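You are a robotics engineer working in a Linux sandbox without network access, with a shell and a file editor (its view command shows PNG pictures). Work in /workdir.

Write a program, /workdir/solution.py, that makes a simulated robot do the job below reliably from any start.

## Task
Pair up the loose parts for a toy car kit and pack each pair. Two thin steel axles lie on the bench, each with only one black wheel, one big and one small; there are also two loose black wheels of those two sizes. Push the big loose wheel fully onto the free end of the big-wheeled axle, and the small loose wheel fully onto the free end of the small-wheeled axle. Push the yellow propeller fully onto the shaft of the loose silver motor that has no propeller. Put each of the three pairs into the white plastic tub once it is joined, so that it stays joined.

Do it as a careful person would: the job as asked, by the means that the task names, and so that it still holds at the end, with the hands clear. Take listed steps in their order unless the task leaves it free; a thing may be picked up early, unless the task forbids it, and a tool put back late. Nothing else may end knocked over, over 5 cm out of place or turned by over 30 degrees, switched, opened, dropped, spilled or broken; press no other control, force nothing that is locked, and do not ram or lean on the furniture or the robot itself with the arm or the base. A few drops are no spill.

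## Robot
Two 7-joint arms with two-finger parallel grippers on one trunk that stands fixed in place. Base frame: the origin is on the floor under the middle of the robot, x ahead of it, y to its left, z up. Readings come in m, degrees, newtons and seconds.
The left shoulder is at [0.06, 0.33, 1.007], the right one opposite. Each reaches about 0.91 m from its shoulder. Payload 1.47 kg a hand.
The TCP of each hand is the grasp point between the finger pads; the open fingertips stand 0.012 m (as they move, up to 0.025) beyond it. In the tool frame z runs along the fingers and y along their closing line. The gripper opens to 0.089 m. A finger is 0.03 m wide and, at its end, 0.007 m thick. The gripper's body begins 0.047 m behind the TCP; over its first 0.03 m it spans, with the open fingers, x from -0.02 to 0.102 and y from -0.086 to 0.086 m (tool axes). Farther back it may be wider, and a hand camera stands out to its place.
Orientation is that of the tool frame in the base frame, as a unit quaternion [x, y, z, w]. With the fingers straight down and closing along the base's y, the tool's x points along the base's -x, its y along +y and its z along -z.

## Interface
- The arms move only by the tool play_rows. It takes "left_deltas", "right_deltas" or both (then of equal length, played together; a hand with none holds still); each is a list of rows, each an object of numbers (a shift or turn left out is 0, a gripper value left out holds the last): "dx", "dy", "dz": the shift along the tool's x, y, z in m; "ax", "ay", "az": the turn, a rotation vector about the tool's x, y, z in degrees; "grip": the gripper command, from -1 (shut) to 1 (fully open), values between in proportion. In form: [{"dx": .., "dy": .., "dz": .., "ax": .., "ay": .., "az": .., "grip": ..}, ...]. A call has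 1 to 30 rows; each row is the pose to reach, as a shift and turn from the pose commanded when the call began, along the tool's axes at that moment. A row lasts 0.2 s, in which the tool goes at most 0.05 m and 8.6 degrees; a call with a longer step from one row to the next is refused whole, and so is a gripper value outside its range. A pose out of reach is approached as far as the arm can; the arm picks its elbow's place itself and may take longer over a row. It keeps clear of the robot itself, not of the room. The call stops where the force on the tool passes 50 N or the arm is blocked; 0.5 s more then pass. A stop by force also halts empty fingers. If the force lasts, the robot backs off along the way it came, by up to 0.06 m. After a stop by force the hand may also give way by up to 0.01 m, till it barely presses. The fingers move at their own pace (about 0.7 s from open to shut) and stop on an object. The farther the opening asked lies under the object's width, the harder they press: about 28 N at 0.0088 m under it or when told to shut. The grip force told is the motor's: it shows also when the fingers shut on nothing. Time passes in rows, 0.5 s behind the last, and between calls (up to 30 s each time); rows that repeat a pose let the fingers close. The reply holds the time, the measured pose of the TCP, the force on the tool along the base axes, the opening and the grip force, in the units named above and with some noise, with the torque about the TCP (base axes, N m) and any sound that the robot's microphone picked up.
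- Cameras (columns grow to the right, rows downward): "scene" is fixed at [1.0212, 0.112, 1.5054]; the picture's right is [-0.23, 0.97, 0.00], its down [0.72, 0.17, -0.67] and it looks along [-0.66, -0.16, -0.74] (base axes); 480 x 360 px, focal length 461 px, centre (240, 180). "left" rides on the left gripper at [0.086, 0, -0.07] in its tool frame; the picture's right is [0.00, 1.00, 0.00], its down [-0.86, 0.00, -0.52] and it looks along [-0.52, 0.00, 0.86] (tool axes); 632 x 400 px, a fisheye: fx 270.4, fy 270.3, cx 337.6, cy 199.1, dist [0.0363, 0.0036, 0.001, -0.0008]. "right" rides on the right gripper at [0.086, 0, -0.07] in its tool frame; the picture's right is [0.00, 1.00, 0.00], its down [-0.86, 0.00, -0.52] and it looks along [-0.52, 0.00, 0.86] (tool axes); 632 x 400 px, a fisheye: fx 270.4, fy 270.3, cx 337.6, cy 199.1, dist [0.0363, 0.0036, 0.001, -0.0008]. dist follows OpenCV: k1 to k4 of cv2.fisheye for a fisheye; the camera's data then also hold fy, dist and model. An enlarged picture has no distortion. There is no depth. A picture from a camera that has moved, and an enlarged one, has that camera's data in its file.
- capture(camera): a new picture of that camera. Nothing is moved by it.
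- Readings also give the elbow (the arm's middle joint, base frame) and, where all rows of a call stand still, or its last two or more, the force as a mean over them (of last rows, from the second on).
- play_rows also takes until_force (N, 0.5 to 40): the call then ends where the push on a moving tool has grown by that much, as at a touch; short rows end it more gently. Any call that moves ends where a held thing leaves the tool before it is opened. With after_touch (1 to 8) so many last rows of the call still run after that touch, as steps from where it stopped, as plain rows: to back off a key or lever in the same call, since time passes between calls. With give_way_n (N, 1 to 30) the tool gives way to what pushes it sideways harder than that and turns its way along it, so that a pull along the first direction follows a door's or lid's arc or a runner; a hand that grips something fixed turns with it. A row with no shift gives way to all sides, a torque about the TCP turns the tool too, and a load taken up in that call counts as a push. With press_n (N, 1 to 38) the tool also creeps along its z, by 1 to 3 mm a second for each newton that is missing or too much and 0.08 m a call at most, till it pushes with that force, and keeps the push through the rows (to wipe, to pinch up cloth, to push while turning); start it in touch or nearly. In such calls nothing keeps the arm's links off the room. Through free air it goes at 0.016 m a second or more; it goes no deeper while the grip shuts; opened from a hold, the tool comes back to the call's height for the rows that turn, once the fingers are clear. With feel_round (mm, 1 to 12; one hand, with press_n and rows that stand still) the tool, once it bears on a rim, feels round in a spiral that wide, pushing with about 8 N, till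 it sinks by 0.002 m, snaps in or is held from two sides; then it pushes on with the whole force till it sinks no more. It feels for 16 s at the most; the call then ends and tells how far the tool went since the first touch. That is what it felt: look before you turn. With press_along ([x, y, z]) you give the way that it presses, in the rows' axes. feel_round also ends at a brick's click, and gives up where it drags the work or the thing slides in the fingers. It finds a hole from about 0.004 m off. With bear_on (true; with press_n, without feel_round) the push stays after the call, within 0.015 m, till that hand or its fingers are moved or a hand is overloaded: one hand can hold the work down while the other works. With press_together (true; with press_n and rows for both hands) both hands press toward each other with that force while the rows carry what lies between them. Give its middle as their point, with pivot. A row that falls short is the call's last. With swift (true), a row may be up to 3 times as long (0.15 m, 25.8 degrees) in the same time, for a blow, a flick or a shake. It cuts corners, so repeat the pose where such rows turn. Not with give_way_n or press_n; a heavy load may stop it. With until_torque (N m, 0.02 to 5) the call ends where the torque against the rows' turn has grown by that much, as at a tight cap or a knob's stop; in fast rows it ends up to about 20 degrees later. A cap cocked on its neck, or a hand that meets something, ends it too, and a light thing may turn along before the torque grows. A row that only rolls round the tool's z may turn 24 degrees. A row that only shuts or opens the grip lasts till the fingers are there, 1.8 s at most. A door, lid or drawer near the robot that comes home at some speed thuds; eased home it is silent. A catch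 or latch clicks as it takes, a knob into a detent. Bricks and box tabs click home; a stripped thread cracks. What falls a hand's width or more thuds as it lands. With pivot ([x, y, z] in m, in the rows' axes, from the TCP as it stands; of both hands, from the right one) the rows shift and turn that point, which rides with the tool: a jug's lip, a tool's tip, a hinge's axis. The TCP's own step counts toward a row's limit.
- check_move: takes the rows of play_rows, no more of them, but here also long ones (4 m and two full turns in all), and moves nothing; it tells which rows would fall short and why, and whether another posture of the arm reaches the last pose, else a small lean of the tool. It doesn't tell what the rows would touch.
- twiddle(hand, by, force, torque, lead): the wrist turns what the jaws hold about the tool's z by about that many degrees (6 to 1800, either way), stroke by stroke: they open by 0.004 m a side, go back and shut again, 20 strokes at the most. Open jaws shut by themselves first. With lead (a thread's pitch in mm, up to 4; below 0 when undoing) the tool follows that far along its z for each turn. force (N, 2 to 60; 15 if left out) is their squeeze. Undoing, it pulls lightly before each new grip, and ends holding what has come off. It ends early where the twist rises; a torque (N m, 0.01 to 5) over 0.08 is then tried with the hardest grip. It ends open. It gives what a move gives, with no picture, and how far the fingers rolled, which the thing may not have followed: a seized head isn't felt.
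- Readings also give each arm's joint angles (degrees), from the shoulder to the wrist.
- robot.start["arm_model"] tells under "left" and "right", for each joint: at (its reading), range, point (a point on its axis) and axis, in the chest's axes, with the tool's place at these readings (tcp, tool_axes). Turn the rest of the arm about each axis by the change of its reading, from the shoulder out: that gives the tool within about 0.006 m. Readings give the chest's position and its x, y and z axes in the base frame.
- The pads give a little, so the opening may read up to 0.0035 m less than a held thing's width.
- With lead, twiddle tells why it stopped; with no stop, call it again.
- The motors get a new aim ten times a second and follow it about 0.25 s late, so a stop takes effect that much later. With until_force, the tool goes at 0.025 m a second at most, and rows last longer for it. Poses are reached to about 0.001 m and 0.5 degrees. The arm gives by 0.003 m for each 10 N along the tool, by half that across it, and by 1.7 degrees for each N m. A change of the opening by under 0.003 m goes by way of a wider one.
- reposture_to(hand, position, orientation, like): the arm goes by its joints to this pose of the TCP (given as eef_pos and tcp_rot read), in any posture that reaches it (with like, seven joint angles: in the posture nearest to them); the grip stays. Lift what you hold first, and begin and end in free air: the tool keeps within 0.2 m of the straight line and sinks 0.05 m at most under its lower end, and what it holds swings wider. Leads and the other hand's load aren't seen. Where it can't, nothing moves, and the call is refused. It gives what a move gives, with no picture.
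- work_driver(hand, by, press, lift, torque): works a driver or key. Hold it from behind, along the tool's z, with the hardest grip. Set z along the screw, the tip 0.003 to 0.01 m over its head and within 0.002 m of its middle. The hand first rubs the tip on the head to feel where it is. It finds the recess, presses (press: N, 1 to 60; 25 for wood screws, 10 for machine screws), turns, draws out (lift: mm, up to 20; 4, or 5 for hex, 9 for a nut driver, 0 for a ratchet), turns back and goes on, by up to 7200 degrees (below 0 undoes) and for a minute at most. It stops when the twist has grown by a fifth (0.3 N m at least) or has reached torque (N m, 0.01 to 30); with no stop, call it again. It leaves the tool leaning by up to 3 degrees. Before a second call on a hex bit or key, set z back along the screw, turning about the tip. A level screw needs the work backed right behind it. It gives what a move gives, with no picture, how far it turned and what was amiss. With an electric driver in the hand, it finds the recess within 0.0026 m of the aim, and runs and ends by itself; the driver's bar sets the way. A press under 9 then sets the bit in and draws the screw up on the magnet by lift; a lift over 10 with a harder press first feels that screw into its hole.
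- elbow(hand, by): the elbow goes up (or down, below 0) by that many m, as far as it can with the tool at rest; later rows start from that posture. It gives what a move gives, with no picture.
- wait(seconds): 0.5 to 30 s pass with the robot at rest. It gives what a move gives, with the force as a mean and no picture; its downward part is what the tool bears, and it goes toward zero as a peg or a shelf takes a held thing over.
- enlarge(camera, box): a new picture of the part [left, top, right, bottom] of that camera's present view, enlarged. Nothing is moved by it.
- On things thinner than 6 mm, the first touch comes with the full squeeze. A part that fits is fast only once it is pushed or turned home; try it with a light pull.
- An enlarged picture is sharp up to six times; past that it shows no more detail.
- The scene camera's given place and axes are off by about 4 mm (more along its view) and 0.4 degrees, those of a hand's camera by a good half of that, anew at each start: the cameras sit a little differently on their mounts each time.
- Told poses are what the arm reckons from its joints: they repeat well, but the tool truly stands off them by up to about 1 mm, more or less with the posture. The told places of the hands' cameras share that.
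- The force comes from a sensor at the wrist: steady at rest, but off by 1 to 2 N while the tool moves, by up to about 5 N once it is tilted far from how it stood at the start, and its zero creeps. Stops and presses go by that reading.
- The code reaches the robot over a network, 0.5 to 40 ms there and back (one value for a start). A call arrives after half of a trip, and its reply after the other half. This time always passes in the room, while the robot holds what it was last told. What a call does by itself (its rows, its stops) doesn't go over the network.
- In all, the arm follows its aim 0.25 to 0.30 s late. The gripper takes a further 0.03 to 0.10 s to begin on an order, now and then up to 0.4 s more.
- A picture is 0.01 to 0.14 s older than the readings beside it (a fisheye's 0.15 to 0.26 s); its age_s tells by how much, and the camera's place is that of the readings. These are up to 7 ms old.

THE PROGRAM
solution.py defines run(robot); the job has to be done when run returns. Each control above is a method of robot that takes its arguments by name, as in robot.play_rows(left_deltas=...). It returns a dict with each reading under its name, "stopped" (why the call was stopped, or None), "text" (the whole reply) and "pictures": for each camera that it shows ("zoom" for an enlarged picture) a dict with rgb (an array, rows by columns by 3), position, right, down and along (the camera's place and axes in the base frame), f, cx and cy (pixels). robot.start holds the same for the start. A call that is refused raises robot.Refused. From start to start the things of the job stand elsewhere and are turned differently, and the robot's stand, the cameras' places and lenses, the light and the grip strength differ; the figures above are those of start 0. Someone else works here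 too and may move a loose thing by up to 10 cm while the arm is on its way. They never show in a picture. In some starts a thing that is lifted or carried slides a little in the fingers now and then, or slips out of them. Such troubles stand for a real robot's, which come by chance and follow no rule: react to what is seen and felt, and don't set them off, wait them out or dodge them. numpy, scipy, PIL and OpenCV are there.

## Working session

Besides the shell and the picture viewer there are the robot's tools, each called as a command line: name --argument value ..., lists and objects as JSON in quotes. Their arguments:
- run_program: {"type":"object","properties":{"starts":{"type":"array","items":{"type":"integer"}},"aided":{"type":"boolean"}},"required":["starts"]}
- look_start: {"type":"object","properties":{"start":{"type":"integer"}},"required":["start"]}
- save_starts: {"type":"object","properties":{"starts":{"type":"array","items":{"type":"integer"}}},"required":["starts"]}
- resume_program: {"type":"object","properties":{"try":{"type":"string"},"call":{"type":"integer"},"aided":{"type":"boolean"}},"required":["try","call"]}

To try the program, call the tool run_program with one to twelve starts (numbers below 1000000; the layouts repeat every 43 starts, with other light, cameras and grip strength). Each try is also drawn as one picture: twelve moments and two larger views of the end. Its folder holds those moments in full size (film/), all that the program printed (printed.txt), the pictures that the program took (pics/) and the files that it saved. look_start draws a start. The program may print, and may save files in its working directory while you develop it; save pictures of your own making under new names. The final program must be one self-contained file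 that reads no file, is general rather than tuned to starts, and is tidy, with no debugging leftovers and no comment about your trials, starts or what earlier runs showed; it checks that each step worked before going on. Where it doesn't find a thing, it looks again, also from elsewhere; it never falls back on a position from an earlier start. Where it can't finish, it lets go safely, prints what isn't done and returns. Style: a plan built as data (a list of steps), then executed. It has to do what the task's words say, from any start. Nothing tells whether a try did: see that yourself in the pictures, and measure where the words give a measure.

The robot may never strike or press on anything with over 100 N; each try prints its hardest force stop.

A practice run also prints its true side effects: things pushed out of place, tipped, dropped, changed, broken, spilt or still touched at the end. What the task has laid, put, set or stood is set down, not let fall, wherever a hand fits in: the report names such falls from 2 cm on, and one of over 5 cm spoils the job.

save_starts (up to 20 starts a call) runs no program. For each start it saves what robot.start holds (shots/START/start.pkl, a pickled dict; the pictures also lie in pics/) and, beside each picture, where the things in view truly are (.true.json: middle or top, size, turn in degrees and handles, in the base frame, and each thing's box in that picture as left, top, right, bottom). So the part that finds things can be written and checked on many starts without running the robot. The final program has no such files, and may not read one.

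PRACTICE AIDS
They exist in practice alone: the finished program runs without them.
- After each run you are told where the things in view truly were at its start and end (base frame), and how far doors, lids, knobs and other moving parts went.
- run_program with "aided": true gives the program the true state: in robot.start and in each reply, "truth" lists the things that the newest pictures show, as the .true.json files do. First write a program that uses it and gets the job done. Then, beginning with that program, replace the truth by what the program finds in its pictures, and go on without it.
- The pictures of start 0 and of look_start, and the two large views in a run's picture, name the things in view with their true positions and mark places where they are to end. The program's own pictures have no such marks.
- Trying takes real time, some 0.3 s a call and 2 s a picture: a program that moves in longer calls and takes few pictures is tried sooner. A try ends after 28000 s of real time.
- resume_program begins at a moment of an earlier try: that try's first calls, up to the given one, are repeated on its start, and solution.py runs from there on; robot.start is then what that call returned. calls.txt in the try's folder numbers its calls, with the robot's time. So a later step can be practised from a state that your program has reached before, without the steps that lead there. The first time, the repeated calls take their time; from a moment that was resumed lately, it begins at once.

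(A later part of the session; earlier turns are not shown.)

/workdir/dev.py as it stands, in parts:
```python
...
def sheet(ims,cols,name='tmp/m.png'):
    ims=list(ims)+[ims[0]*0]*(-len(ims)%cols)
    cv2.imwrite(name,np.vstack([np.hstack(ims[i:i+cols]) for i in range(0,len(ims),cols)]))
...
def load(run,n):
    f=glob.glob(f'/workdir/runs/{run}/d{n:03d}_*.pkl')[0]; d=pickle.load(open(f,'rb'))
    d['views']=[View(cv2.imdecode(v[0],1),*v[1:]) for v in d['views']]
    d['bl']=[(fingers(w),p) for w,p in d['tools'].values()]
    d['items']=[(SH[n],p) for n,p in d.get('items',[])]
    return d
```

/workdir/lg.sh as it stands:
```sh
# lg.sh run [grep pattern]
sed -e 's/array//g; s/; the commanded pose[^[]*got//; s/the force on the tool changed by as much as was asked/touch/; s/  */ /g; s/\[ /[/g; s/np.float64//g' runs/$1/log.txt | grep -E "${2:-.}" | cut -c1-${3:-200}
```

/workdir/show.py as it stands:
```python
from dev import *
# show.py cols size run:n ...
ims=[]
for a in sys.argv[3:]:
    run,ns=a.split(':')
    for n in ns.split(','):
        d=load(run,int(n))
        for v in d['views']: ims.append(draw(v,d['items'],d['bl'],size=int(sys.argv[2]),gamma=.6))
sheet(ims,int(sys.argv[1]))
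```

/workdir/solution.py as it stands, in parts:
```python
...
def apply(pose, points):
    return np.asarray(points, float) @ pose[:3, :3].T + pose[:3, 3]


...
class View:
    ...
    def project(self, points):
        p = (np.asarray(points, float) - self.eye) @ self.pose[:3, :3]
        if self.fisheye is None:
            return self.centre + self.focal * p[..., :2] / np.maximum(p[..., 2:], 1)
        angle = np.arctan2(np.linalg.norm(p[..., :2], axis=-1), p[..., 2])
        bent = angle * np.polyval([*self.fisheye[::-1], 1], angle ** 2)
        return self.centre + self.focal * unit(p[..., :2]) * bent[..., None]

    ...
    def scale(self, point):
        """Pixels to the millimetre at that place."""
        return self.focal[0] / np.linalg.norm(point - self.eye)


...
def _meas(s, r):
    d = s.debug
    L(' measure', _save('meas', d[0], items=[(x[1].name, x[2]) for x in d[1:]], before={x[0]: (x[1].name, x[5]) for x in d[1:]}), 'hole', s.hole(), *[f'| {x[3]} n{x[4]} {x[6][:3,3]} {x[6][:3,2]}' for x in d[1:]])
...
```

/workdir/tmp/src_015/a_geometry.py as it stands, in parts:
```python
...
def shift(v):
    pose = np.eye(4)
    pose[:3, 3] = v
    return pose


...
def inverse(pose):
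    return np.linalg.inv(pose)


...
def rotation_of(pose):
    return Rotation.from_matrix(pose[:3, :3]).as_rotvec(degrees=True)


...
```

run_program --starts '[4,6,7]' --aided true

```text
start 4: the program ran to its end; ended at 538 s after 379 calls; force stops 0; side effects: none; picture: runs/016_start4/film.png
truly, at the start (base frame, m): big wheel set middle [0.598, 0.1, 0.798], turned -90.0 degrees; tub for flat batteries middle [0.542, -0.256, 0.815], turned -19.0 degrees; small wheel set middle [0.647, -0.1, 0.794], turned -90.0 degrees; can motor middle [0.637, 0.22, 0.794], turned -90.0 degrees; small pull-off wheel middle [0.54, 0.2, 0.785], turned -90.0 degrees; big pull-off wheel middle [0.54, -0.02, 0.785], turned -90.0 degrees
truly, at the end (base frame, m): big wheel set middle [0.526, -0.274, 0.8], turned 72.0 degrees; tub for flat batteries middle [0.542, -0.256, 0.815], turned -19.0 degrees; small wheel set middle [0.544, -0.23, 0.796], turned 65.0 degrees; can motor middle [0.535, -0.245, 0.804], turned 82.0 degrees; big pull-off wheel middle [0.494, -0.263, 0.8], turned -108.0 degrees; yellow propeller middle [0.548, -0.226, 0.817], turned 162.0 degrees; small pull-off wheel middle [0.512, -0.216, 0.796], turned 65.0 degrees; kitchen scale tare button middle [0.779, -0.29, 0.799], slid to -0.0 (shut 0.0, open 0.002); battery clip middle [0.803, 0.399, 0.806], turned -139.0 degrees
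truly, parts that move: pink car propeller turns from 0 (shut) to 360 (open) degrees: -0 at the start, -0 to -0 on the way, -0 at the end; front car wheels turns from 0 (shut) to 360 (open) degrees: -0.1 at the start, -0.1 to -0.1 on the way, -0.1 at the end; rear car wheels turns from 0 (shut) to 360 (open) degrees: -0.1 at the start, -0.1 to -0.1 on the way, -0.1 at the end; battery test key slides from 0 (shut) to 3 (open) mm: -0 at the start, -0 to -0 on the way, -0 at the end; tester needle turns from 0 (shut) to 80 (open) degrees: 0 at the start, 0 to 0 on the way, 0 at the end; red switch rocker turns from -12 (shut) to 12 (open) degrees: -12 at the start, -12 to -12 on the way, -12 at the end; kitchen scale tare button slides from 0 (shut) to 2 (open) mm: -0 at the start, -0 to -0 on the way, -0 at the end; wired switch rocker turns from -12 (shut) to 12 (open) degrees: -12 at the start, -12 to -12 on the way, -12 at the end
packed the big wheel pair
packed the small wheel pair
motor with propeller: stopped in row 12 (right hand): the held thing left the tool; the commanded pose is now the measured one
motor with propeller: stopped in row 6 (right hand): the held thing left the tool; the commanded pose is now the measured one
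packed the motor with propeller

start 6: the program ran to its end; ended at 504 s after 359 calls; force stops 0; side effects: motor is still touched; picture: runs/016_start6/film.png
truly, at the start (base frame, m): big wheel set middle [0.548, 0.1, 0.798], turned -90.0 degrees; tub for flat batteries middle [0.605, -0.296, 0.815], turned 111.0 degrees; small wheel set middle [0.597, -0.1, 0.794], turned -90.0 degrees; can motor middle [0.587, 0.22, 0.794], turned -90.0 degrees; small pull-off wheel middle [0.49, 0.2, 0.785], turned -90.0 degrees; big pull-off wheel middle [0.49, -0.02, 0.785], turned -90.0 degrees
truly, at the end (base frame, m): big wheel set middle [0.59, -0.295, 0.8], turned 21.0 degrees; tub for flat batteries middle [0.605, -0.296, 0.815], turned 111.0 degrees; small wheel set middle [0.627, -0.298, 0.797], turned -159.0 degrees; can motor middle [0.607, -0.286, 0.824], turned 112.0 degrees; yellow propeller middle [0.633, -0.281, 0.822], turned 110.0 degrees; big pull-off wheel middle [0.578, -0.263, 0.8], turned 21.0 degrees; small pull-off wheel middle [0.64, -0.33, 0.797], turned -161.0 degrees; kitchen scale tare button middle [0.729, -0.29, 0.799], slid to -0.0 (shut 0.0, open 0.002); kitchen scale middle [0.815, -0.235, 0.789], turned -90.0 degrees; battery tester middle [0.83, 0.02, 0.795], turned -90.0 degrees; red switch rocker middle [0.74, 0.085, 0.793], turned to -12.0 degrees (shut -12.0, open 12.0); red rocker switch middle [0.742, 0.085, 0.787], turned -75.0 degrees; battery clip middle [0.753, 0.399, 0.806], turned -139.0 degrees; battery test key middle [0.81, 0.06, 0.811], slid to -0.0 (shut 0.0, open 0.003); front car wheels middle [0.754, 0.387, 0.794], turned to -0.1 degrees (shut 0.0, open 360.0); old block battery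 middle [0.929, -0.038, 0.788], turned -59.0 degrees
truly, parts that move: battery test key slides from 0 (shut) to 3 (open) mm: -0 at the start, -0 to -0 on the way, -0 at the end; pink car propeller turns from 0 (shut) to 360 (open) degrees: -0 at the start, -0 to -0 on the way, -0 at the end; front car wheels turns from 0 (shut) to 360 (open) degrees: -0.1 at the start, -0.1 to -0.1 on the way, -0.1 at the end; rear car wheels turns from 0 (shut) to 360 (open) degrees: -0.1 at the start, -0.1 to -0.1 on the way, -0.1 at the end; red switch rocker turns from -12 (shut) to 12 (open) degrees: -12 at the start, -12 to -12 on the way, -12 at the end; tester needle turns from 0 (shut) to 80 (open) degrees: 0 at the start, 0 to 0 on the way, 0 at the end; kitchen scale tare button slides from 0 (shut) to 2 (open) mm: -0 at the start, -0 to -0 on the way, -0 at the end; wired switch rocker turns from -12 (shut) to 12 (open) degrees: -12 at the start, -12 to -12 on the way, -12 at the end
packed the big wheel pair
packed the small wheel pair
motor with propeller: stopped in row 4 (left hand): the held thing left the tool; the commanded pose is now the measured one
motor with propeller: stopped in row 11 (right hand): the held thing left the tool; the commanded pose is now the measured one
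motor with propeller: the hand met something on the way into the tub
NOT DONE: the motor with propeller (the hand met something on the way into the tub)

start 7: the program ran to its end; ended at 344 s after 257 calls; force stops 0; side effects: none; picture: runs/016_start7/film.png
truly, at the start (base frame, m): big wheel set middle [0.598, 0.05, 0.798], turned -90.0 degrees; tub for flat batteries middle [0.563, -0.247, 0.815], turned -173.0 degrees; small wheel set middle [0.647, -0.15, 0.794], turned -90.0 degrees; can motor middle [0.637, 0.17, 0.794], turned -90.0 degrees; small pull-off wheel middle [0.54, 0.15, 0.785], turned -90.0 degrees; big pull-off wheel middle [0.54, -0.07, 0.785], turned -90.0 degrees
truly, at the end (base frame, m): big wheel set middle [0.572, -0.242, 0.8], turned -79.0 degrees; tub for flat batteries middle [0.563, -0.247, 0.815], turned -173.0 degrees; small wheel set middle [0.557, -0.265, 0.796], turned 97.0 degrees; can motor middle [0.577, -0.002, 0.794], turned -90.0 degrees; yellow propeller middle [0.682, -0.045, 0.785], turned -90.0 degrees; red switch rocker middle [0.79, 0.035, 0.793], turned to -12.0 degrees (shut -12.0, open 12.0); red rocker switch middle [0.792, 0.035, 0.787], turned -75.0 degrees; big pull-off wheel middle [0.605, -0.235, 0.8], turned -79.0 degrees; battery tester middle [0.88, -0.03, 0.795], turned -90.0 degrees; small pull-off wheel middle [0.523, -0.27, 0.796], turned 97.0 degrees; kitchen scale middle [0.865, -0.285, 0.789], turned -90.0 degrees; kitchen scale tare button middle [0.779, -0.34, 0.799], slid to -0.0 (shut 0.0, open 0.002); old block battery middle [0.979, -0.088, 0.788], turned -59.0 degrees; pink car propeller middle [0.86, 0.291, 0.831], turned to -0.0 degrees (shut 0.0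, open 360.0); rear car wheels middle [0.834, 0.31, 0.798], turned to -0.1 degrees (shut 0.0, open 360.0); fan car middle [0.824, 0.317, 0.82], turned -139.0 degrees
truly, parts that move: red switch rocker turns from -12 (shut) to 12 (open) degrees: -12 at the start, -12 to -12 on the way, -12 at the end; front car wheels turns from 0 (shut) to 360 (open) degrees: -0.1 at the start, -0.1 to -0.1 on the way, -0.1 at the end; pink car propeller turns from 0 (shut) to 360 (open) degrees: -0 at the start, -0 to -0 on the way, -0 at the end; rear car wheels turns from 0 (shut) to 360 (open) degrees: -0.1 at the start, -0.1 to -0.1 on the way, -0.1 at the end; battery test key slides from 0 (shut) to 3 (open) mm: -0 at the start, -0 to -0 on the way, -0 at the end; kitchen scale tare button slides from 0 (shut) to 2 (open) mm: -0 at the start, -0 to -0 on the way, -0 at the end; tester needle turns from 0 (shut) to 80 (open) degrees: 0 at the start, 0 to 0 on the way, 0 at the end; wired switch rocker turns from -12 (shut) to 12 (open) degrees: -12 at the start, -12 to -12 on the way, -12 at the end
packed the big wheel pair
packed the small wheel pair
motor with propeller: the left arm fell short
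motor with propeller: the left arm fell short
motor with propeller: the left arm fell short
NOT DONE: the motor with propeller (the left arm fell short)
```

```bash
cd /workdir && sh lg.sh 016_start4 'take|probe|press|pack|surv|TROU|set down|meet|thud' 170; echo; sh lg.sh 016_start6 'probe|pack|surv|TROU|take .* (motor|prop)' 170; echo; sh lg.sh 016_start7 'probe|pack|TROU|prop' 170
```

```text
[40] take left big loose wheel ('d010', ([537.54, -19.59, 784.55]), ([0.92])) w 36.0 bench 779.2 (0, ([1., 0.]), ([0. , 0. , 17.68]))
[63] take right big-wheeled axle ('d012', ([568.96, 100.84, 796.98]), ([0.93])) w 10.0 bench 779.2 (0, ([0.01, -1. ]), ([0.02, 0. , 28.82]))
[73] meet [554.87 -25.2 855.15]
[80] probe [0. 0.] False (True, ([-0.16, -0.28, 0.63]), [])
[85] probe [0.8 0. ] False (True, ([1.09, 0.35, 0.39]), [])
[89] probe [0.4 0.69] False (True, ([0.68, 0.93, 0.3 ]), [])
[94] probe [-0.4 0.69] False (True, ([-0.86, 1.33, 0.45]), [])
[97] probe [-0.8 0. ] False (True, ([-1.08, -0.17, 0.43]), [])
[102] probe [-0.4 -0.69] False (True, ([-0.19, -0.62, 0.51]), [])
[107] probe [0.4 -0.69] True (True, ([-0.02, -0.85, -4.24]), ['snap'])
[112] press True [(-0.8, -4.4), (3.6, -4.2)] ['snap']
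[141] pack ('plan z', (828.5), 'stop z', (825.9), 'spare', 8.8, 'lean', 0, 'in tub', ([7.96, 15.44, 17.93]))
[144] survey d016 | [0.68] [10.89 15.24 20.22]
[164] take left small loose wheel ('d018', ([538.5 , 200.54, 785.67]), ([0.88])) w 28.8 bench 779.3 (0, ([1., 0.]), ([-0.14, 0. , 18.52]))
[182] take right small-wheeled axle ('d020', ([618.64, -99.51, 794.22]), ([0.91])) w 10.0 bench 779.3 (0, ([0.01, -1. ]), ([0.22, 0. , 29.15]))
[191] meet [579.88 -0.43 851.23]
[198] probe [0. 0.] False (True, ([0.24, -0.57, -0.16]), [])
[202] probe [0.8 0. ] False (True, ([1.34, 0.51, -0.23]), [])
[207] probe [0.4 0.69] False (True, ([0.36, -1.31, 0.03]), [])
[211] probe [-0.4 0.69] False (True, ([-0.71, 1.33, 0.05]), [])
[216] probe [-0.8 0. ] False (True, ([-0.51, 0.36, -0.08]), [])
[221] probe [-0.4 -0.69] False (True, ([0.5 , -1.43, -0.08]), [])
[225] probe [0.4 -0.69] False (True, ([0.52, -0.27, -0.19]), [])
[233] probe [0. 0.] False (True, ([0.4 , 0.26, -0.44]), [])
[238] probe [1.21 0.7 ] False (True, ([1.34, 0.77, -0.2 ]), [])
[242] probe [0. 1.4] False (True, ([0.43, 1.26, -0.35]), [])
[247] probe [-1.21 0.7 ] False (True, ([-1.4 , 0.31, -0.23]), [])
[252] probe [-1.21 -0.7 ] True (True, ([-0.94, -0.75, -4.91]), ['snap'])
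[258] press True [(-0.3, -5.1), (3.4, -5.3)] ['snap']
[273] survey d024 | [0.7] [10.81 15.6 20.21]
[287] pack ('plan z', (825.1), 'stop z', (824.7), 'spare', 5.2, 'lean', 0, 'in tub', ([9.59, -17.78, 16.16]))
[290] survey d026 | [0.64] [10.99 15.55 20.3 ] | [0.73] [9.78 -18.34 19.36]
[308] take left motor ('d028', ([638.75, 220.41, 793.48]), ([0.85])) w 27.2 bench 779.3 (0, ([1., 0.]), ([0.1 , -0. , 14.05]))
[315] set down left [580. -1.1 807.4]
[339] take left propeller ('d030', ([677.63, -0.39, 785.33]), ([0.83])) w 61.6 bench 779.1 (0, ([0.69, 0.72]), ([-10.62, -1.26, 13.93]))
[359] take right motor ('d032', ([581.61, -0.39, 792.69]), ([0.82])) w 27.2 bench 779.1 (0, ([1. , 0.01]), ([-0.07, 0. , 13.93]))
[362] TROUBLE stopped in row 12 (right hand): the held thing left the tool; the commanded pose is now the measured one ['carry_out', 'join', 'meet', 'carry', 'follow']
[362] meet RAISED [570.39 5.46 837.03]
[369] set down left [582.7 328.4 800.6]
[414] take left propeller ('d038', ([574.12, 324. , 785.3 ]), ([0.84])) w 61.2 bench 779.2 (0, ([0.72, 0.69]), ([-10. , -1.26, 13.91]))
[431] take right motor ('d040', ([581.99, -22.32, 792.43]), ([0.82])) w 27.2 bench 779.2 (0, ([0.79, -0.61]), ([-0.1 , 0. , 13.45]))
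[440] meet [580.28 -0.33 842.39]
[451] probe [0. 0.] True (True, ([0.34, -0.31, -6.25]), ['snap'])
[458] press True [(-0.7, -6.1), (2.6, -6.2), (4.0, -6.3)] ['snap']
[469] TROUBLE stopped in row 6 (right hand): the held thing left the tool; the commanded pose is now the measured one ['pack', 'pack', 'carry', 'glide', 'follow']
[469] pack RAISED False
[510] take right motor with propeller ('d047', ([603.5 , -8.82, 794.78]), ([0.53])) w 27.6 bench 779.2 (0, ([0.61, -0.79]), ([0.12, 0. , 13.51]))
[515] survey d049 | [0.72] [11.02 16.07 22.05] | [0.73] [9.62 -17.4 19.26]
[529] pack ('plan z', (831.1), 'stop z', (834.4), 'spare', 11.4, 'lean', 5, 'in tub', ([9.59, -3.78, 42.91]))
[533] survey d051 | [0.77] [11.45 22.35 20.46] | [0.57] [9.38 -25.92 19.03] | [0.39] [-16.15 10.9 39.57]

[86] probe [0. 0.] False (True, ([-0.6 , 0.29, -0.4 ]), [])
[90] probe [0.8 0. ] False (True, ([1.06, -0.1 , -0.08]), [])
[95] probe [0.4 0.69] False (True, ([0.08, 0.89, -0.12]), [])
[98] probe [-0.4 0.69] False (True, ([-0.51, 1.37, -0.21]), [])
[102] probe [-0.8 0. ] False (True, ([-1.33, 0.01, -0.32]), [])
[108] probe [-0.4 -0.69] True (True, ([-0.63, -0.32, -5.28]), ['snap'])
[144] pack ('plan z', (827.4), 'stop z', (827.4), 'spare', 7.6, 'lean', 0, 'in tub', ([10.42, 15.76, 19.95]))
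[146] survey d021 | [0.67] [8.46 12.75 21.32]
[209] probe [0. 0.] False (True, ([-0.09, 0.14, 0.01]), [])
[215] probe [0.8 0. ] False (True, ([1.16, 0.26, -2.36]), [])
[219] probe [0.4 0.69] False (True, ([0.2 , 0.73, -2.39]), [])
[224] probe [-0.4 0.69] False (True, ([-1.01, 1.5 , -2.46]), [])
[230] probe [-0.8 0. ] True (True, ([-0.33, -0.01, -7.37]), ['snap'])
[253] survey d029 | [0.64] [8.77 13.83 21.67]
[268] pack ('plan z', (825.0), 'stop z', (822.8), 'spare', 4.9, 'lean', 0, 'in tub', ([-11.73, -20.24, 14. ]))
[273] survey d031 | [0.67] [8.41 12.65 21.25] | [0.82] [-12.12 -19.76 20.77]
[291] take left motor ('d033', ([592.09, 221. , 793.62]), ([0.85])) w 27.3 bench 779.6 (0, ([1. , 0.01]), ([0.26, 0. , 14.16]))
[321] take left propeller ('d035', ([630.03, 1.4 , 785.09]), ([0.84])) w 61.7 bench 779.2 (0, ([0.69, 0.72]), ([-9.91, -1.26, 13.91]))
[329] TROUBLE stopped in row 4 (left hand): the held thing left the tool; the commanded pose is now the measured one ['carry_out', 'pick_up', 'carry', 'glide', 'follow']
[367] take left propeller ('d042', ([531.9 , 390.36, 785.27]), ([0.77])) w 61.7 bench 779.2 (0, ([0.89, -0.46]), ([-10.44, -1.26, 14.03]))
[383] take right motor ('d044', ([543.25, 15.37, 793.96]), ([0.78])) w 27.3 bench 779.2 (0, ([1., -0.]), ([0.55, 0. , 13.59]))
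[385] TROUBLE stopped in row 11 (right hand): the held thing left the tool; the commanded pose is now the measured one ['carry_out', 'join', 'meet', 'carry', 'follow']
[434] take left propeller ('d051', ([573.95, 323.33, 785.27]), ([0.77])) w 61.1 bench 779.0 (0, ([0.9 , -0.43]), ([-10.08, -1.26, 13.92]))
[451] take right motor ('d053', ([557.91, 1.01, 794.37]), ([0.85])) w 27.3 bench 779.0 (0, ([0.85, -0.52]), ([0.4, -0. , 14.2]))
[470] probe [0. 0.] True (True, ([0.17, -0.21, -2.79]), ['snap'])
[491] survey d057 | [0.81] [8.52 12.13 21.47] | [0.82] [8.84 11.09 23.48]
[504] TROUBLE the hand met something on the way into the tub ['<module>', 'run', 'carry_out', 'pack', 'pack']
[504] pack RAISED False

[6] see d006 [682. -53.] [('propeller', ([678.3, -47.6, 787.4]), ([0., 0., -1.]))] [0.79] [('propeller', 1156, 0.99)]
[81] probe [0. 0.] False (True, ([0.06, 0.64, 2.37]), [])
[85] probe [0.8 0. ] False (True, ([0.8 , -0.53, 2.71]), [])
[90] probe [0.4 0.69] False (True, ([0.81, 0.36, 2.14]), [])
[94] probe [-0.4 0.69] False (True, ([0.1 , 1.45, 2.78]), [])
[98] probe [-0.8 0. ] False (True, ([-0.59, -0.18, 2.84]), [])
[103] probe [-0.4 -0.69] True (True, ([0.65, -0.3 , -2.36]), ['snap'])
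[137] pack ('plan z', (827.5), 'stop z', (827.3), 'spare', 7.1, 'lean', 0, 'in tub', ([3.73, 16.01, 19.95]))
[201] probe [0. 0.] False (True, ([0.08, -0.31, -0.25]), [])
[206] probe [0.8 0. ] False (True, ([0.88, -0.59, -0.32]), [])
[210] probe [0.4 0.69] False (True, ([1.02, -0.51, -0.09]), [])
[215] probe [-0.4 0.69] False (True, ([-1.16, 1.07, -0.08]), [])
[220] probe [-0.8 0. ] False (True, ([-0.33, 0.11, -0.05]), [])
[225] probe [-0.4 -0.69] False (True, ([-1. , 0. , -0.36]), [])
[229] probe [0.4 -0.69] False (True, ([0.13, -0.99, -0.27]), [])
[237] probe [0. 0.] False (True, ([-0.06, -0.45, -0.49]), [])
[242] probe [1.21 0.7 ] False (True, ([1.81, 0.55, -0.28]), [])
[247] probe [0. 1.4] False (True, ([0.49, 1.98, -0.07]), [])
[252] probe [-1.21 0.7 ] False (True, ([-1.23, 0.75, -0.41]), [])
[257] probe [-1.21 -0.7 ] False (True, ([-0.31, -0.72, -2.21]), [])
[262] probe [-0. -1.4] True (True, ([-0.19, -0.88, -5.29]), ['snap'])
[300] pack ('plan z', (824.4), 'stop z', (824.8), 'spare', 4.1, 'lean', 0, 'in tub', ([-10.07, -17.37, 16.67]))
[340] see d033 [678. -48.] [('propeller', ([679.8, -49.9, 786.1]), ([0. , 0.01, -1. ]))] [0.8] [('propeller', 1165, 0.99)]
[342] TROUBLE the left arm fell short ['carry_out', 'pick_up', 'take', 'glide', 'follow']
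[342] take left propeller RAISED None w 69.9 bench 779.8 None
[343] TROUBLE the left arm fell short ['park', 'go_empty', 'rise', 'glide', 'follow']
[344] TROUBLE the left arm fell short ['park', 'go_empty', 'rise', 'glide', 'follow']
```

```bash
cd /workdir && sh lg.sh 016_start4 'meas' 190 | head -6; sh lg.sh 016_start7 'meas' 190; python show.py 4 400 016_start4:14,22 016_start7:14,22; tail -8 runs/016_start7/calls.txt; sh lg.sh 016_start7 'motor' | tail -3
```

```text
[75] measure d013 hole [-0.19 -0.38 24.79] | [0.91 0.86] n1 [1.12 -0.06 19.68] [-0.01 0.01 1. ] | [0.98 0.92] n1 [0.55 0.51 28.2 ] [0. -1. 0.01]
[193] measure d021 hole [-0.11 -1.12 26.28] | [0.89 0.82] n1 [0.38 0.12 17.25] [-0.03 0.03 1. ] | [0.97 0.89] n1 [0.8 -1.23 28.31] [-0. -1. 0.02]
[227] measure d022 hole [-0.91 -0.14 25.89] | [0.9 0.81] n1 [-0. -0.03 17.33] [-0.04 0.04 1. ] | [0.99 0.89] n1 [0.47 -1.54 28.42] [0. -1. 0.01]
[362] call play_rows stopped in row 12 (right hand): the held thing left the tool; the commanded pose is now the measured one None
[362] TROUBLE stopped in row 12 (right hand): the held thing left the tool; the commanded pose is now the measured one ['carry_out', 'join', 'meet', 'carry', 'follow']
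[442] measure d041 hole [3.65 0.76 27.15] | [0.71 0.79] n1 [-6.5 -1.66 13.61] [0. -0.01 1. ] | [0.9 0.88] n1 [0.38 -1.01 12.77] [-1. 0.01 0. ]
[72] measure d012 hole [0.87 -0.33 24.26] | [0.89 0.84] n1 [1.02 1.05 19.79] [-0.01 0.02 1. ] | [0.97 0.91] n1 [1.78 0.65 26.5 ] [-0. -1. 0.01]
[74] measure d013 hole [0.27 0.02 28.19] | [0.91 0.84] n1 [1.1 0.97 19.69] [-0.01 0.03 1. ] | [0.95 0.93] n1 [1.74 2.78 26.6 ] [-0.01 -1. 0.01]
[76] measure d014 hole [-0.37 -0.04 26.44] | [0.92 0.88] n1 [1.05 0.65 19.62] [-0.01 0.03 1. ] | [0.96 0.92] n1 [1.62 3.12 26.81] [-0. -1. 0.]
[190] measure d022 hole [0.96 -2.68 21.83] | [0.87 0.83] n1 [-0.63 0.99 19.64] [-0.05 0.02 1. ] | [0.99 0.83] n2 [0.8 -2.55 28.02] [-0. -1. 0.02]
[192] measure d023 hole [0.12 -0.49 23.69] | [0.84 0.8 ] n1 [-0.74 1.19 19.36] [-0.06 0.04 1. ] | [0.82 0.86] n1 [0.96 -4.76 27.85] [-0. -1. 0.02]
[194] measure d024 hole [-0.49 0.3 29.69] | [0.86 0.82] n1 [-0.53 1.17 19.35] [-0.06 0.04 1. ] | [1. 0.88] n1 [1.16 -1.15 27.69] [-0. -1. 0.02]
[196] measure d025 hole [0.49 0.35 26.62] | [0.86 0.78] n1 [-0.58 0.97 19.07] [-0.06 0.05 1. ] | [0.98 0.9 ] n1 [1.07 -0.57 27.91] [-0. -1. 0.01]
[231] measure d026 hole [-0.65 0.73 25.87] | [0.86 0.78] n1 [-0.57 1.06 19.33] [-0.05 0.05 1. ] | [1. 0.89] n1 [1.02 -0.51 27.51] [-0. -1. 0.01]
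250 336.3 s play_rows
251 339.1 s reposture_to
252 339.9 s play_rows
253 339.9 s enlarge
254 341.3 s play_rows
255 342.1 s play_rows
256 343.0 s play_rows
257 343.9 s play_rows
[6] see d005 [652. 171.] [('motor', ([640.9, 170.6, 794.6]), ([-1., 0., 0.]))] [0.81] [('motor', 676, 0.89)]
[312] see d031 [641. 171.] [('motor', ([639.2, 169.6, 791.7]), ([-1. , -0.01, -0.01]))] [0.69] [('motor', 689, 0.92)]
[322] take left motor ('d032', ([639.6 , 169.56, 793.14]), ([0.85])) w 27.3 bench 779.8 (0, ([1. , 0.01]), ([0.44, 0. , 13.8 ]))
```

View /workdir/tmp/m.png

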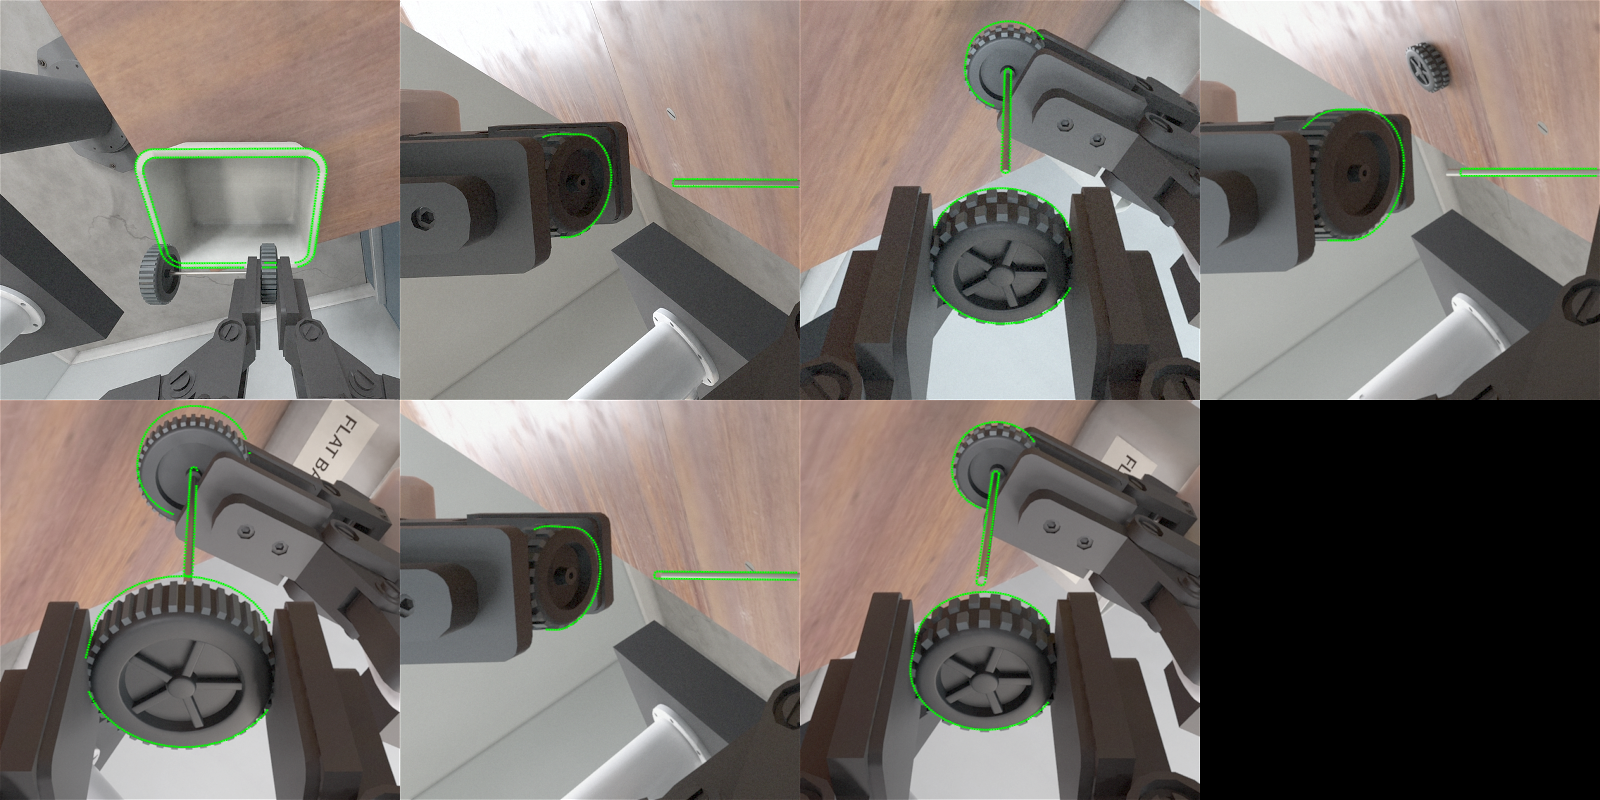

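```bash
cd /workdir && grep -l feel_round runs/*/solution.py exp.py base.py; python - <<'E'
from dev import *
ims=[]
for f in sorted(glob.glob('runs/016_*/d*_meas.pkl')):
    run,n=f.split('/')[1],int(f.split('/')[2][1:4])
    d=load(run,n); key=(run,d['items'][0][0].name)
    if key in globals().setdefault('seen',set()): continue
    seen.add(key)
    sh,pose=d['items'][0]; v=d['views'][0]
    c=v.project(apply(pose,5*Z)); h=v.scale(pose[:3,3])*14; s=330/(2*h); lo=c-h
    im=((v.rgb[...,::-1]/255.)**.5*255).astype('u1')
    ims.append(cv2.warpAffine(im,np.array([[s,0,-lo[0]*s],[0,s,-lo[1]*s]]),(330,330),flags=cv2.INTER_CUBIC))
sheet(ims[:8],4)
E
```

```text
runs/008_start0/solution.py
```

View /workdir/tmp/m.png

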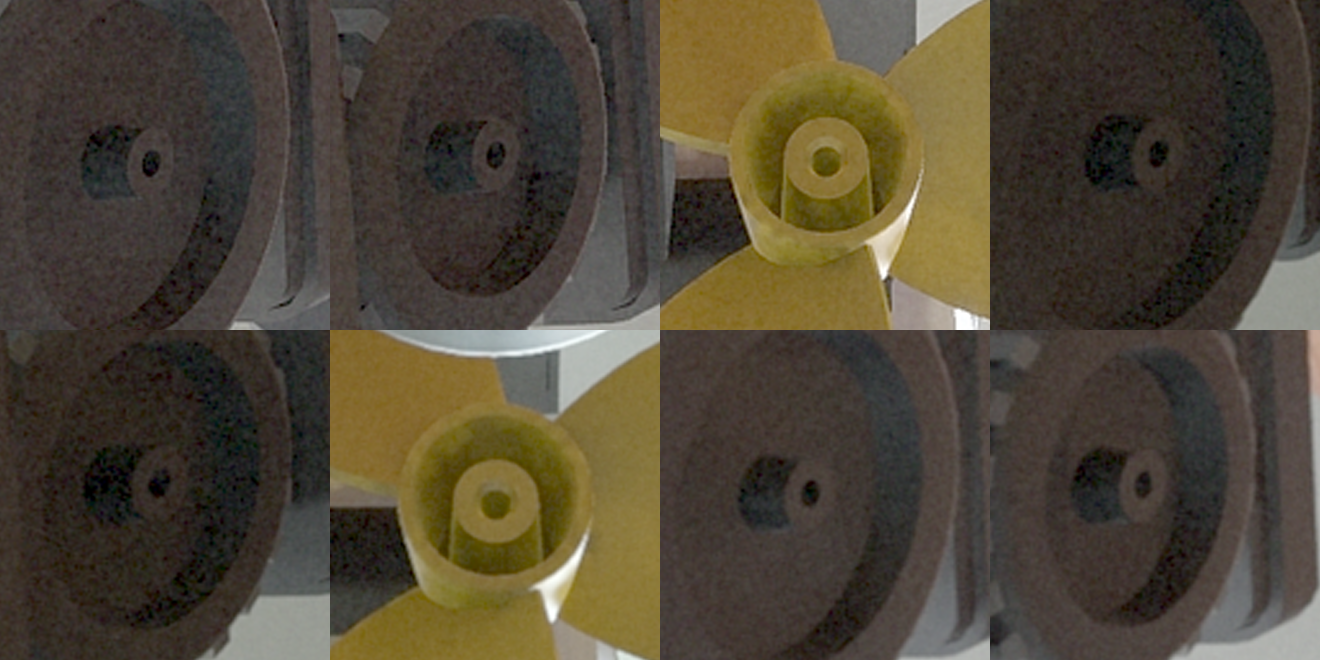

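```bash
cd /workdir && grep -n -B3 -A6 feel_round runs/008_start0/solution.py | cut -c1-200 | head -40; cut -c1-330 runs/008_start0/printed.txt | tail -14
```

```text
65-        R=RA; p=J-R@[0,0,.0255]+RA@[off[0]/1000,off[1]/1000,0]
66-        b.move({'right':(p+s*.006,R)},hold=2); rep('   pre')
67-        b.move({'right':(p-s*0.01,R)},step=0.001,until_force=3); rep(off)
68:        b.last=robot.play_rows(right_deltas=[{}]*5,press_n=8,feel_round=off[2]); rep('   feel')
69-        b.last=robot.wait(seconds=1); rep('   wait')
70-        b.cmd['right']=b.pose('right')
71-        b.move({'right':(p+s*.03,R)},hold=2,step=0.002); rep('   out')
72-        b.cmd['right']=b.pose('right')
STOP stopped in row 10 (right hand): the force on the tool changed by as much as was asked; the commanded pose now lies on the row's line, as far along as the tool got
STOP stopped in row 11 (right hand): the force on the tool changed by as much as was asked; the commanded pose now lies on the row's line, as far along as the tool got
STOP stopped in row 16 (right hand): the force on the tool changed by as much as was asked; the commanded pose now lies on the row's line, as far along as the tool got
STOP stopped in row 14 (right hand): the force on the tool changed by as much as was asked; the commanded pose now lies on the row's line, as far along as the tool got
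STOP stopped in row 16 (right hand): the force on the tool changed by as much as was asked; the commanded pose now lies on the row's line, as far along as the tool got
STOP stopped in row 16 (right hand): the force on the tool changed by as much as was asked; the commanded pose now lies on the row's line, as far along as the tool got
```

```bash
cd /workdir && ls runs/008_start0 | head; grep -n "for off" runs/008_start0/solution.py; cut -c1-260 runs/008_start0/log.txt 2>/dev/null | grep -v "pre\|wait" | tail -20
```

```text
calls.txt
film
film.png
log.txt
pics
printed.txt
solution.py
64:    for off in [(1,0,2),(-1,1.5,3),(0,-2.5,4),(0.5,0,2),(-.5,0,2),(0,.5,2),(0,-.5,2)]:
   feel 58.1 [ 2.1  0.6 -0.9] [ 0.2  1.8 -7.8] [] False
   out 64.5 [ -1.7  -1.7 -25.9] [0.1 0.4 0.5] [] False
(-1, 1.5, 3) 68.5 [-0.4  1.8 -1.1] [ 0.   0.7 -0.8] ["stopped in row 11 (right hand): the force on the tool changed by as much as was asked; the commanded pose now lies on the row's line, as far along as the tool got"] True
   feel 85.8 [ 0.3  0.9 -0.2] [-1.   0.3 -8. ] [] False
   out 92.1 [ -2.8   2.2 -28.1] [0.  0.4 0.3] [] False
(0, -2.5, 4) 97.2 [ 0.3 -1.3  3.9] [0.7 1.  0.2] ['heard: snap', "stopped in row 16 (right hand): the force on the tool changed by as much as was asked; the commanded pose now lies on the row's line, as far along as the tool got"] True
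   feel 114.5 [-0.  -1.3  4.3] [-0.7  2.7 -8.4] [] False
   out 121.6 [ -2.   -3.8 -28.6] [0.1 0.3 0.3] ['heard: pop'] False
(0.5, 0, 2) 126.2 [ 0.3  0.5 -0.8] [ 0.2  0.1 -0.4] ["stopped in row 14 (right hand): the force on the tool changed by as much as was asked; the commanded pose now lies on the row's line, as far along as the tool got"] True
   feel 143.6 [ 0.8  0.7 -0.4] [-1.3  0.2 -8.3] [] False
   out 150.3 [ -1.3   0.3 -30.5] [0.1 0.6 0.5] [] False
(-0.5, 0, 2) 155.2 [-0.4  1.1 -0.2] [ 0.3  0.4 -0.4] ["stopped in row 16 (right hand): the force on the tool changed by as much as was asked; the commanded pose now lies on the row's line, as far along as the tool got"] True
   feel 172.6 [-0.2  1.2 -0.2] [-0.8  2.1 -7.5] [] False
   out 179.5 [ -2.4  -0.5 -31.9] [-0.2  0.9  0.4] [] False
(0, 0.5, 2) 184.7 [-1.1  2.2 -0.4] [-0.1  0.1 -0.4] ["stopped in row 16 (right hand): the force on the tool changed by as much as was asked; the commanded pose now lies on the row's line, as far along as the tool got"] True
   feel 202.1 [-0.6  1.9  0.3] [ 0.9  1.2 -7.8] [] False
   out 209.0 [ -3.    0.7 -32.6] [0.  0.2 0.6] [] False
(0, -0.5, 2) 213.9 [-0.6  0.7  0. ] [-0.6  0.  -1.8] [] False
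   feel 231.1 [0.5 0.5 0.3] [-1.9  0.8 -7.5] [] False
   out 238.0 [ -1.7  -0.3 -33.6] [0.  0.4 0.4] [] False
```

```bash
cd /workdir && awk '$2>73 && $2<82' runs/016_start7/calls.txt | tr '\n' ';'; cat src/a_geometry.py > solution.py; cat >> solution.py <<'E'
def run(robot):
    np.set_printoptions(precision=2,suppress=True,linewidth=200)
    f=open('log.txt','w')
    def P(s):
        p=shift(1000*np.array(s['left_eef_pos'])); p[:3,:3]=Rotation.from_quat(s['left_tcp_rot']).as_matrix(); return p
    s=robot.wait(seconds=0.5); p0=P(s); cmd=np.zeros(3)
    def mv(d,n=1,rest=0,tag='',**k):
        nonlocal cmd
        d=np.array(d,float)
        rows=[dict(zip(('dx','dy','dz'),(d*min(i,n)/n/1000).tolist())) for i in range(1,n+1+rest)]
        s=robot.play_rows(left_deltas=rows,**k); cmd=cmd+d
        q=inverse(p0)@P(s); print(tag,round(s['time'],1),'cmd',cmd,'err',q[:3,3]-cmd,'rot',rotation_of(q),file=f)
    def w(t):
        s=robot.wait(seconds=t); q=inverse(p0)@P(s); print(' wait',t,'err',q[:3,3]-cmd,file=f)
    w(1)
    mv((0,0,12),2,tag='fast'); w(.5); w(2)
    for _ in range(4): mv((0,0,1),tag='1mm')
    mv((0,0,4),4,until_force=5,tag='guard'); w(1)
    mv((0,0,-8),2,tag='back'); w(1)
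    for _ in range(5): mv((0,0,1),tag='1mm')
    for _ in range(4): mv((.3,0,0),tag='x')
    for _ in range(4): mv((-.3,0,0),tag='-x')
    for _ in range(4): mv((0,.3,0),tag='y')
    for _ in range(4): mv((0,-.3,0),tag='-y')
    for _ in range(2): mv((0,0,1),tag='1mm')
    for side in ((0,0),(0,0),(.5,0),(-.5,.5),(0,-.5)):
        mv((*side,-8),2,tag='back'); mv((0,0,8),8,tag='  again')
E
```

```text
57 74.3 s play_rows;58 74.3 s enlarge;59 74.3 s enlarge;60 76.0 s play_rows;61 76.0 s enlarge;62 76.0 s enlarge;63 77.6 s play_rows;64 78.3 s play_rows;65 79.1 s play_rows;66 81.2 s play_rows;67 81.9 s play_rows;
```

resume_program --try "016_start7" --call 62 --aided true

```text
start 7: the program ran to its end; ended at 125 s after 46 calls; force stops 0; side effects: wheel set is still touched; wheel set/wheel is still touched; picture: runs/017_start7/film.png
truly, at the start (base frame, m): big wheel set middle [0.598, 0.05, 0.798], turned -90.0 degrees; tub for flat batteries middle [0.563, -0.247, 0.815], turned -173.0 degrees; small wheel set middle [0.647, -0.15, 0.794], turned -90.0 degrees; can motor middle [0.637, 0.17, 0.794], turned -90.0 degrees; small pull-off wheel middle [0.54, 0.15, 0.785], turned -90.0 degrees; big pull-off wheel middle [0.54, -0.07, 0.785], turned -90.0 degrees
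truly, at the end (base frame, m): big wheel set middle [0.581, -0.028, 0.835], turned 0.0 degrees; tub for flat batteries middle [0.563, -0.247, 0.815], turned -173.0 degrees; small wheel set middle [0.647, -0.15, 0.794], turned -90.0 degrees; can motor middle [0.637, 0.17, 0.794], turned -90.0 degrees; big pull-off wheel middle [0.581, 0.008, 0.859], turned -48.0 degrees; yellow propeller middle [0.682, -0.045, 0.785], turned -90.0 degrees; small pull-off wheel middle [0.54, 0.15, 0.785], turned -90.0 degrees; red switch rocker middle [0.79, 0.035, 0.793], turned to -12.0 degrees (shut -12.0, open 12.0); red rocker switch middle [0.792, 0.035, 0.787], turned -75.0 degrees; battery test key middle [0.86, 0.01, 0.811], slid to -0.0 (shut 0.0, open 0.003); battery tester middle [0.88, -0.03, 0.795], turned -90.0 degrees; kitchen scale tare button middle [0.779, -0.34, 0.799], slid to -0.0 (shut 0.0, open 0.002); kitchen scale middle [0.865, -0.285, 0.789], turned -90.0 degrees; pink car propeller middle [0.86, 0.291, 0.831], turned to -0.0 degrees (shut 0.0, open 360.0); rear car wheels middle [0.834, 0.31, 0.798], turned to -0.1 degrees (shut 0.0, open 360.0); fan car middle [0.824, 0.317, 0.82], turned -139.0 degrees
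truly, parts that move: red switch rocker turns from -12 (shut) to 12 (open) degrees: -12 at the start, -12 to -12 on the way, -12 at the end; front car wheels turns from 0 (shut) to 360 (open) degrees: -0.1 at the start, -0.1 to -0.1 on the way, -0.1 at the end; pink car propeller turns from 0 (shut) to 360 (open) degrees: -0 at the start, -0 to -0 on the way, -0 at the end; rear car wheels turns from 0 (shut) to 360 (open) degrees: -0.1 at the start, -0.1 to -0.1 on the way, -0.1 at the end; battery test key slides from 0 (shut) to 3 (open) mm: -0 at the start, -0 to -0 on the way, -0 at the end; kitchen scale tare button slides from 0 (shut) to 2 (open) mm: -0 at the start, -0 to -0 on the way, -0 at the end
```

```bash
cd /workdir; ls -d runs/017*; sed 's/  */ /g; s/\[ /[/g' runs/017*/log.txt
```

```text
runs/017_start7
 wait 1 err [0. -0. 0.]
fast 79.5 cmd [0. 0. 12.] err [-0.23 -0.39 0.42] rot [-0.01 0.05 0.15]
 wait 0.5 err [-0.14 -0.36 0.06]
 wait 2 err [-0.1 -0.43 0.12]
1mm 83.8 cmd [0. 0. 13.] err [-0.68 -0.18 0.12] rot [0.1 0.02 -0.01]
1mm 84.5 cmd [0. 0. 14.] err [0.11 0.05 0.6 ] rot [0. 0. -0.]
1mm 85.3 cmd [0. 0. 15.] err [-0.35 -0.37 1.08] rot [0. 0. -0.]
1mm 86.1 cmd [0. 0. 16.] err [-0.63 -0.06 0.65] rot [0. 0. -0.]
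guard 87.4 cmd [0. 0. 20.] err [0.21 0.29 0.42] rot [0. 0. -0.]
 wait 1 err [0.19 0.12 0.4 ]
back 89.9 cmd [0. 0. 12.] err [-0.39 -0.52 0.7 ] rot [0.1 0.02 -0.01]
 wait 1 err [-0.3 -0.25 0.8 ]
1mm 92.2 cmd [0. 0. 13.] err [-0.21 -0.21 -0.2 ] rot [0. 0. -0.]
1mm 92.9 cmd [0. 0. 14.] err [0.46 0.01 0.5 ] rot [0. 0. -0.]
1mm 93.7 cmd [0. 0. 15.] err [-0.02 0.29 0.15] rot [0. 0. -0.]
1mm 94.5 cmd [0. 0. 16.] err [-0.07 -0.26 0.72] rot [0. 0. -0.]
1mm 95.2 cmd [0. 0. 17.] err [-0.67 0.25 0.55] rot [0. 0. -0.]
x 96.0 cmd [0.3 0. 17. ] err [-0.83 0.19 0.39] rot [0. 0. -0.]
x 96.7 cmd [0.6 0. 17. ] err [0.74 -0.36 0.39] rot [-0.01 0.05 -0.1 ]
x 97.5 cmd [0.9 0. 17. ] err [-0.06 -0.27 0.65] rot [0. 0. -0.]
x 98.3 cmd [1.2 0. 17. ] err [-0.36 -0.27 0.65] rot [0. 0. -0.]
-x 99.0 cmd [0.9 0. 17. ] err [-0.06 -0.27 0.65] rot [0. 0. -0.]
-x 99.8 cmd [0.6 0. 17. ] err [0.24 -0.27 0.65] rot [0. 0. -0.]
-x 100.5 cmd [0.3 0. 17. ] err [0.54 -0.27 0.65] rot [0. 0. -0.]
-x 101.3 cmd [-0. 0. 17.] err [-0.12 -0.15 -0.12] rot [0.1 0.02 -0.01]
y 102.1 cmd [-0. 0.3 17. ] err [0.05 -0.36 -0.12] rot [0. 0. -0.]
y 102.8 cmd [-0. 0.6 17. ] err [-0.15 0.37 0.75] rot [-0.02 0.1 0.05]
y 103.6 cmd [-0. 0.9 17. ] err [-0.17 -0.12 0.87] rot [0. 0. -0.]
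y 104.4 cmd [-0. 1.2 17. ] err [-0.2 -0.35 0.81] rot [0. 0. -0.]
-y 105.1 cmd [-0. 0.9 17. ] err [-0.2 -0.05 0.81] rot [0. 0. -0.]
-y 105.9 cmd [-0. 0.6 17. ] err [-0.2 0.25 0.81] rot [0. 0. -0.]
-y 106.7 cmd [-0. 0.3 17. ] err [-0.2 0.55 0.81] rot [0. 0. -0.]
-y 107.4 cmd [-0. -0. 17.] err [-0.25 -0.35 -0.28] rot [0.1 0.02 -0.01]
1mm 108.2 cmd [-0. -0. 18.] err [-0.55 -0.41 0.38] rot [0. 0. -0.]
1mm 108.9 cmd [-0. -0. 19.] err [0.16 -0.05 0.88] rot [0. 0. -0.]
back 109.9 cmd [-0. -0. 11.] err [-0.27 0.11 0.34] rot [0. 0. -0.]
 again 112.1 cmd [-0. -0. 19.] err [-0.18 -0.26 0.16] rot [0. 0. -0.]
back 113.0 cmd [-0. -0. 11.] err [-0.16 -0.31 0.28] rot [0. 0. -0.]
 again 115.2 cmd [-0. -0. 19.] err [-0.17 -0.49 0.06] rot [0. 0. -0.]
back 116.2 cmd [0.5 -0. 11. ] err [-0.5 -0.41 0.4 ] rot [0. 0. -0.]
 again 118.3 cmd [0.5 -0. 19. ] err [0.33 0.4 0.32] rot [-0.02 0.1 0.05]
back 119.3 cmd [-0. 0.5 11. ] err [-0.36 -0.01 0.19] rot [0.1 0.02 -0.01]
 again 121.4 cmd [-0. 0.5 19. ] err [-0.42 -0.3 0.03] rot [0. 0. -0.]
back 122.4 cmd [-0. -0. 11.] err [0.18 0.33 -0.02] rot [0.1 0.02 -0.01]
 again 124.6 cmd [-0. -0. 19.] err [-0.45 0.04 0.37] rot [0. 0. -0.]
```

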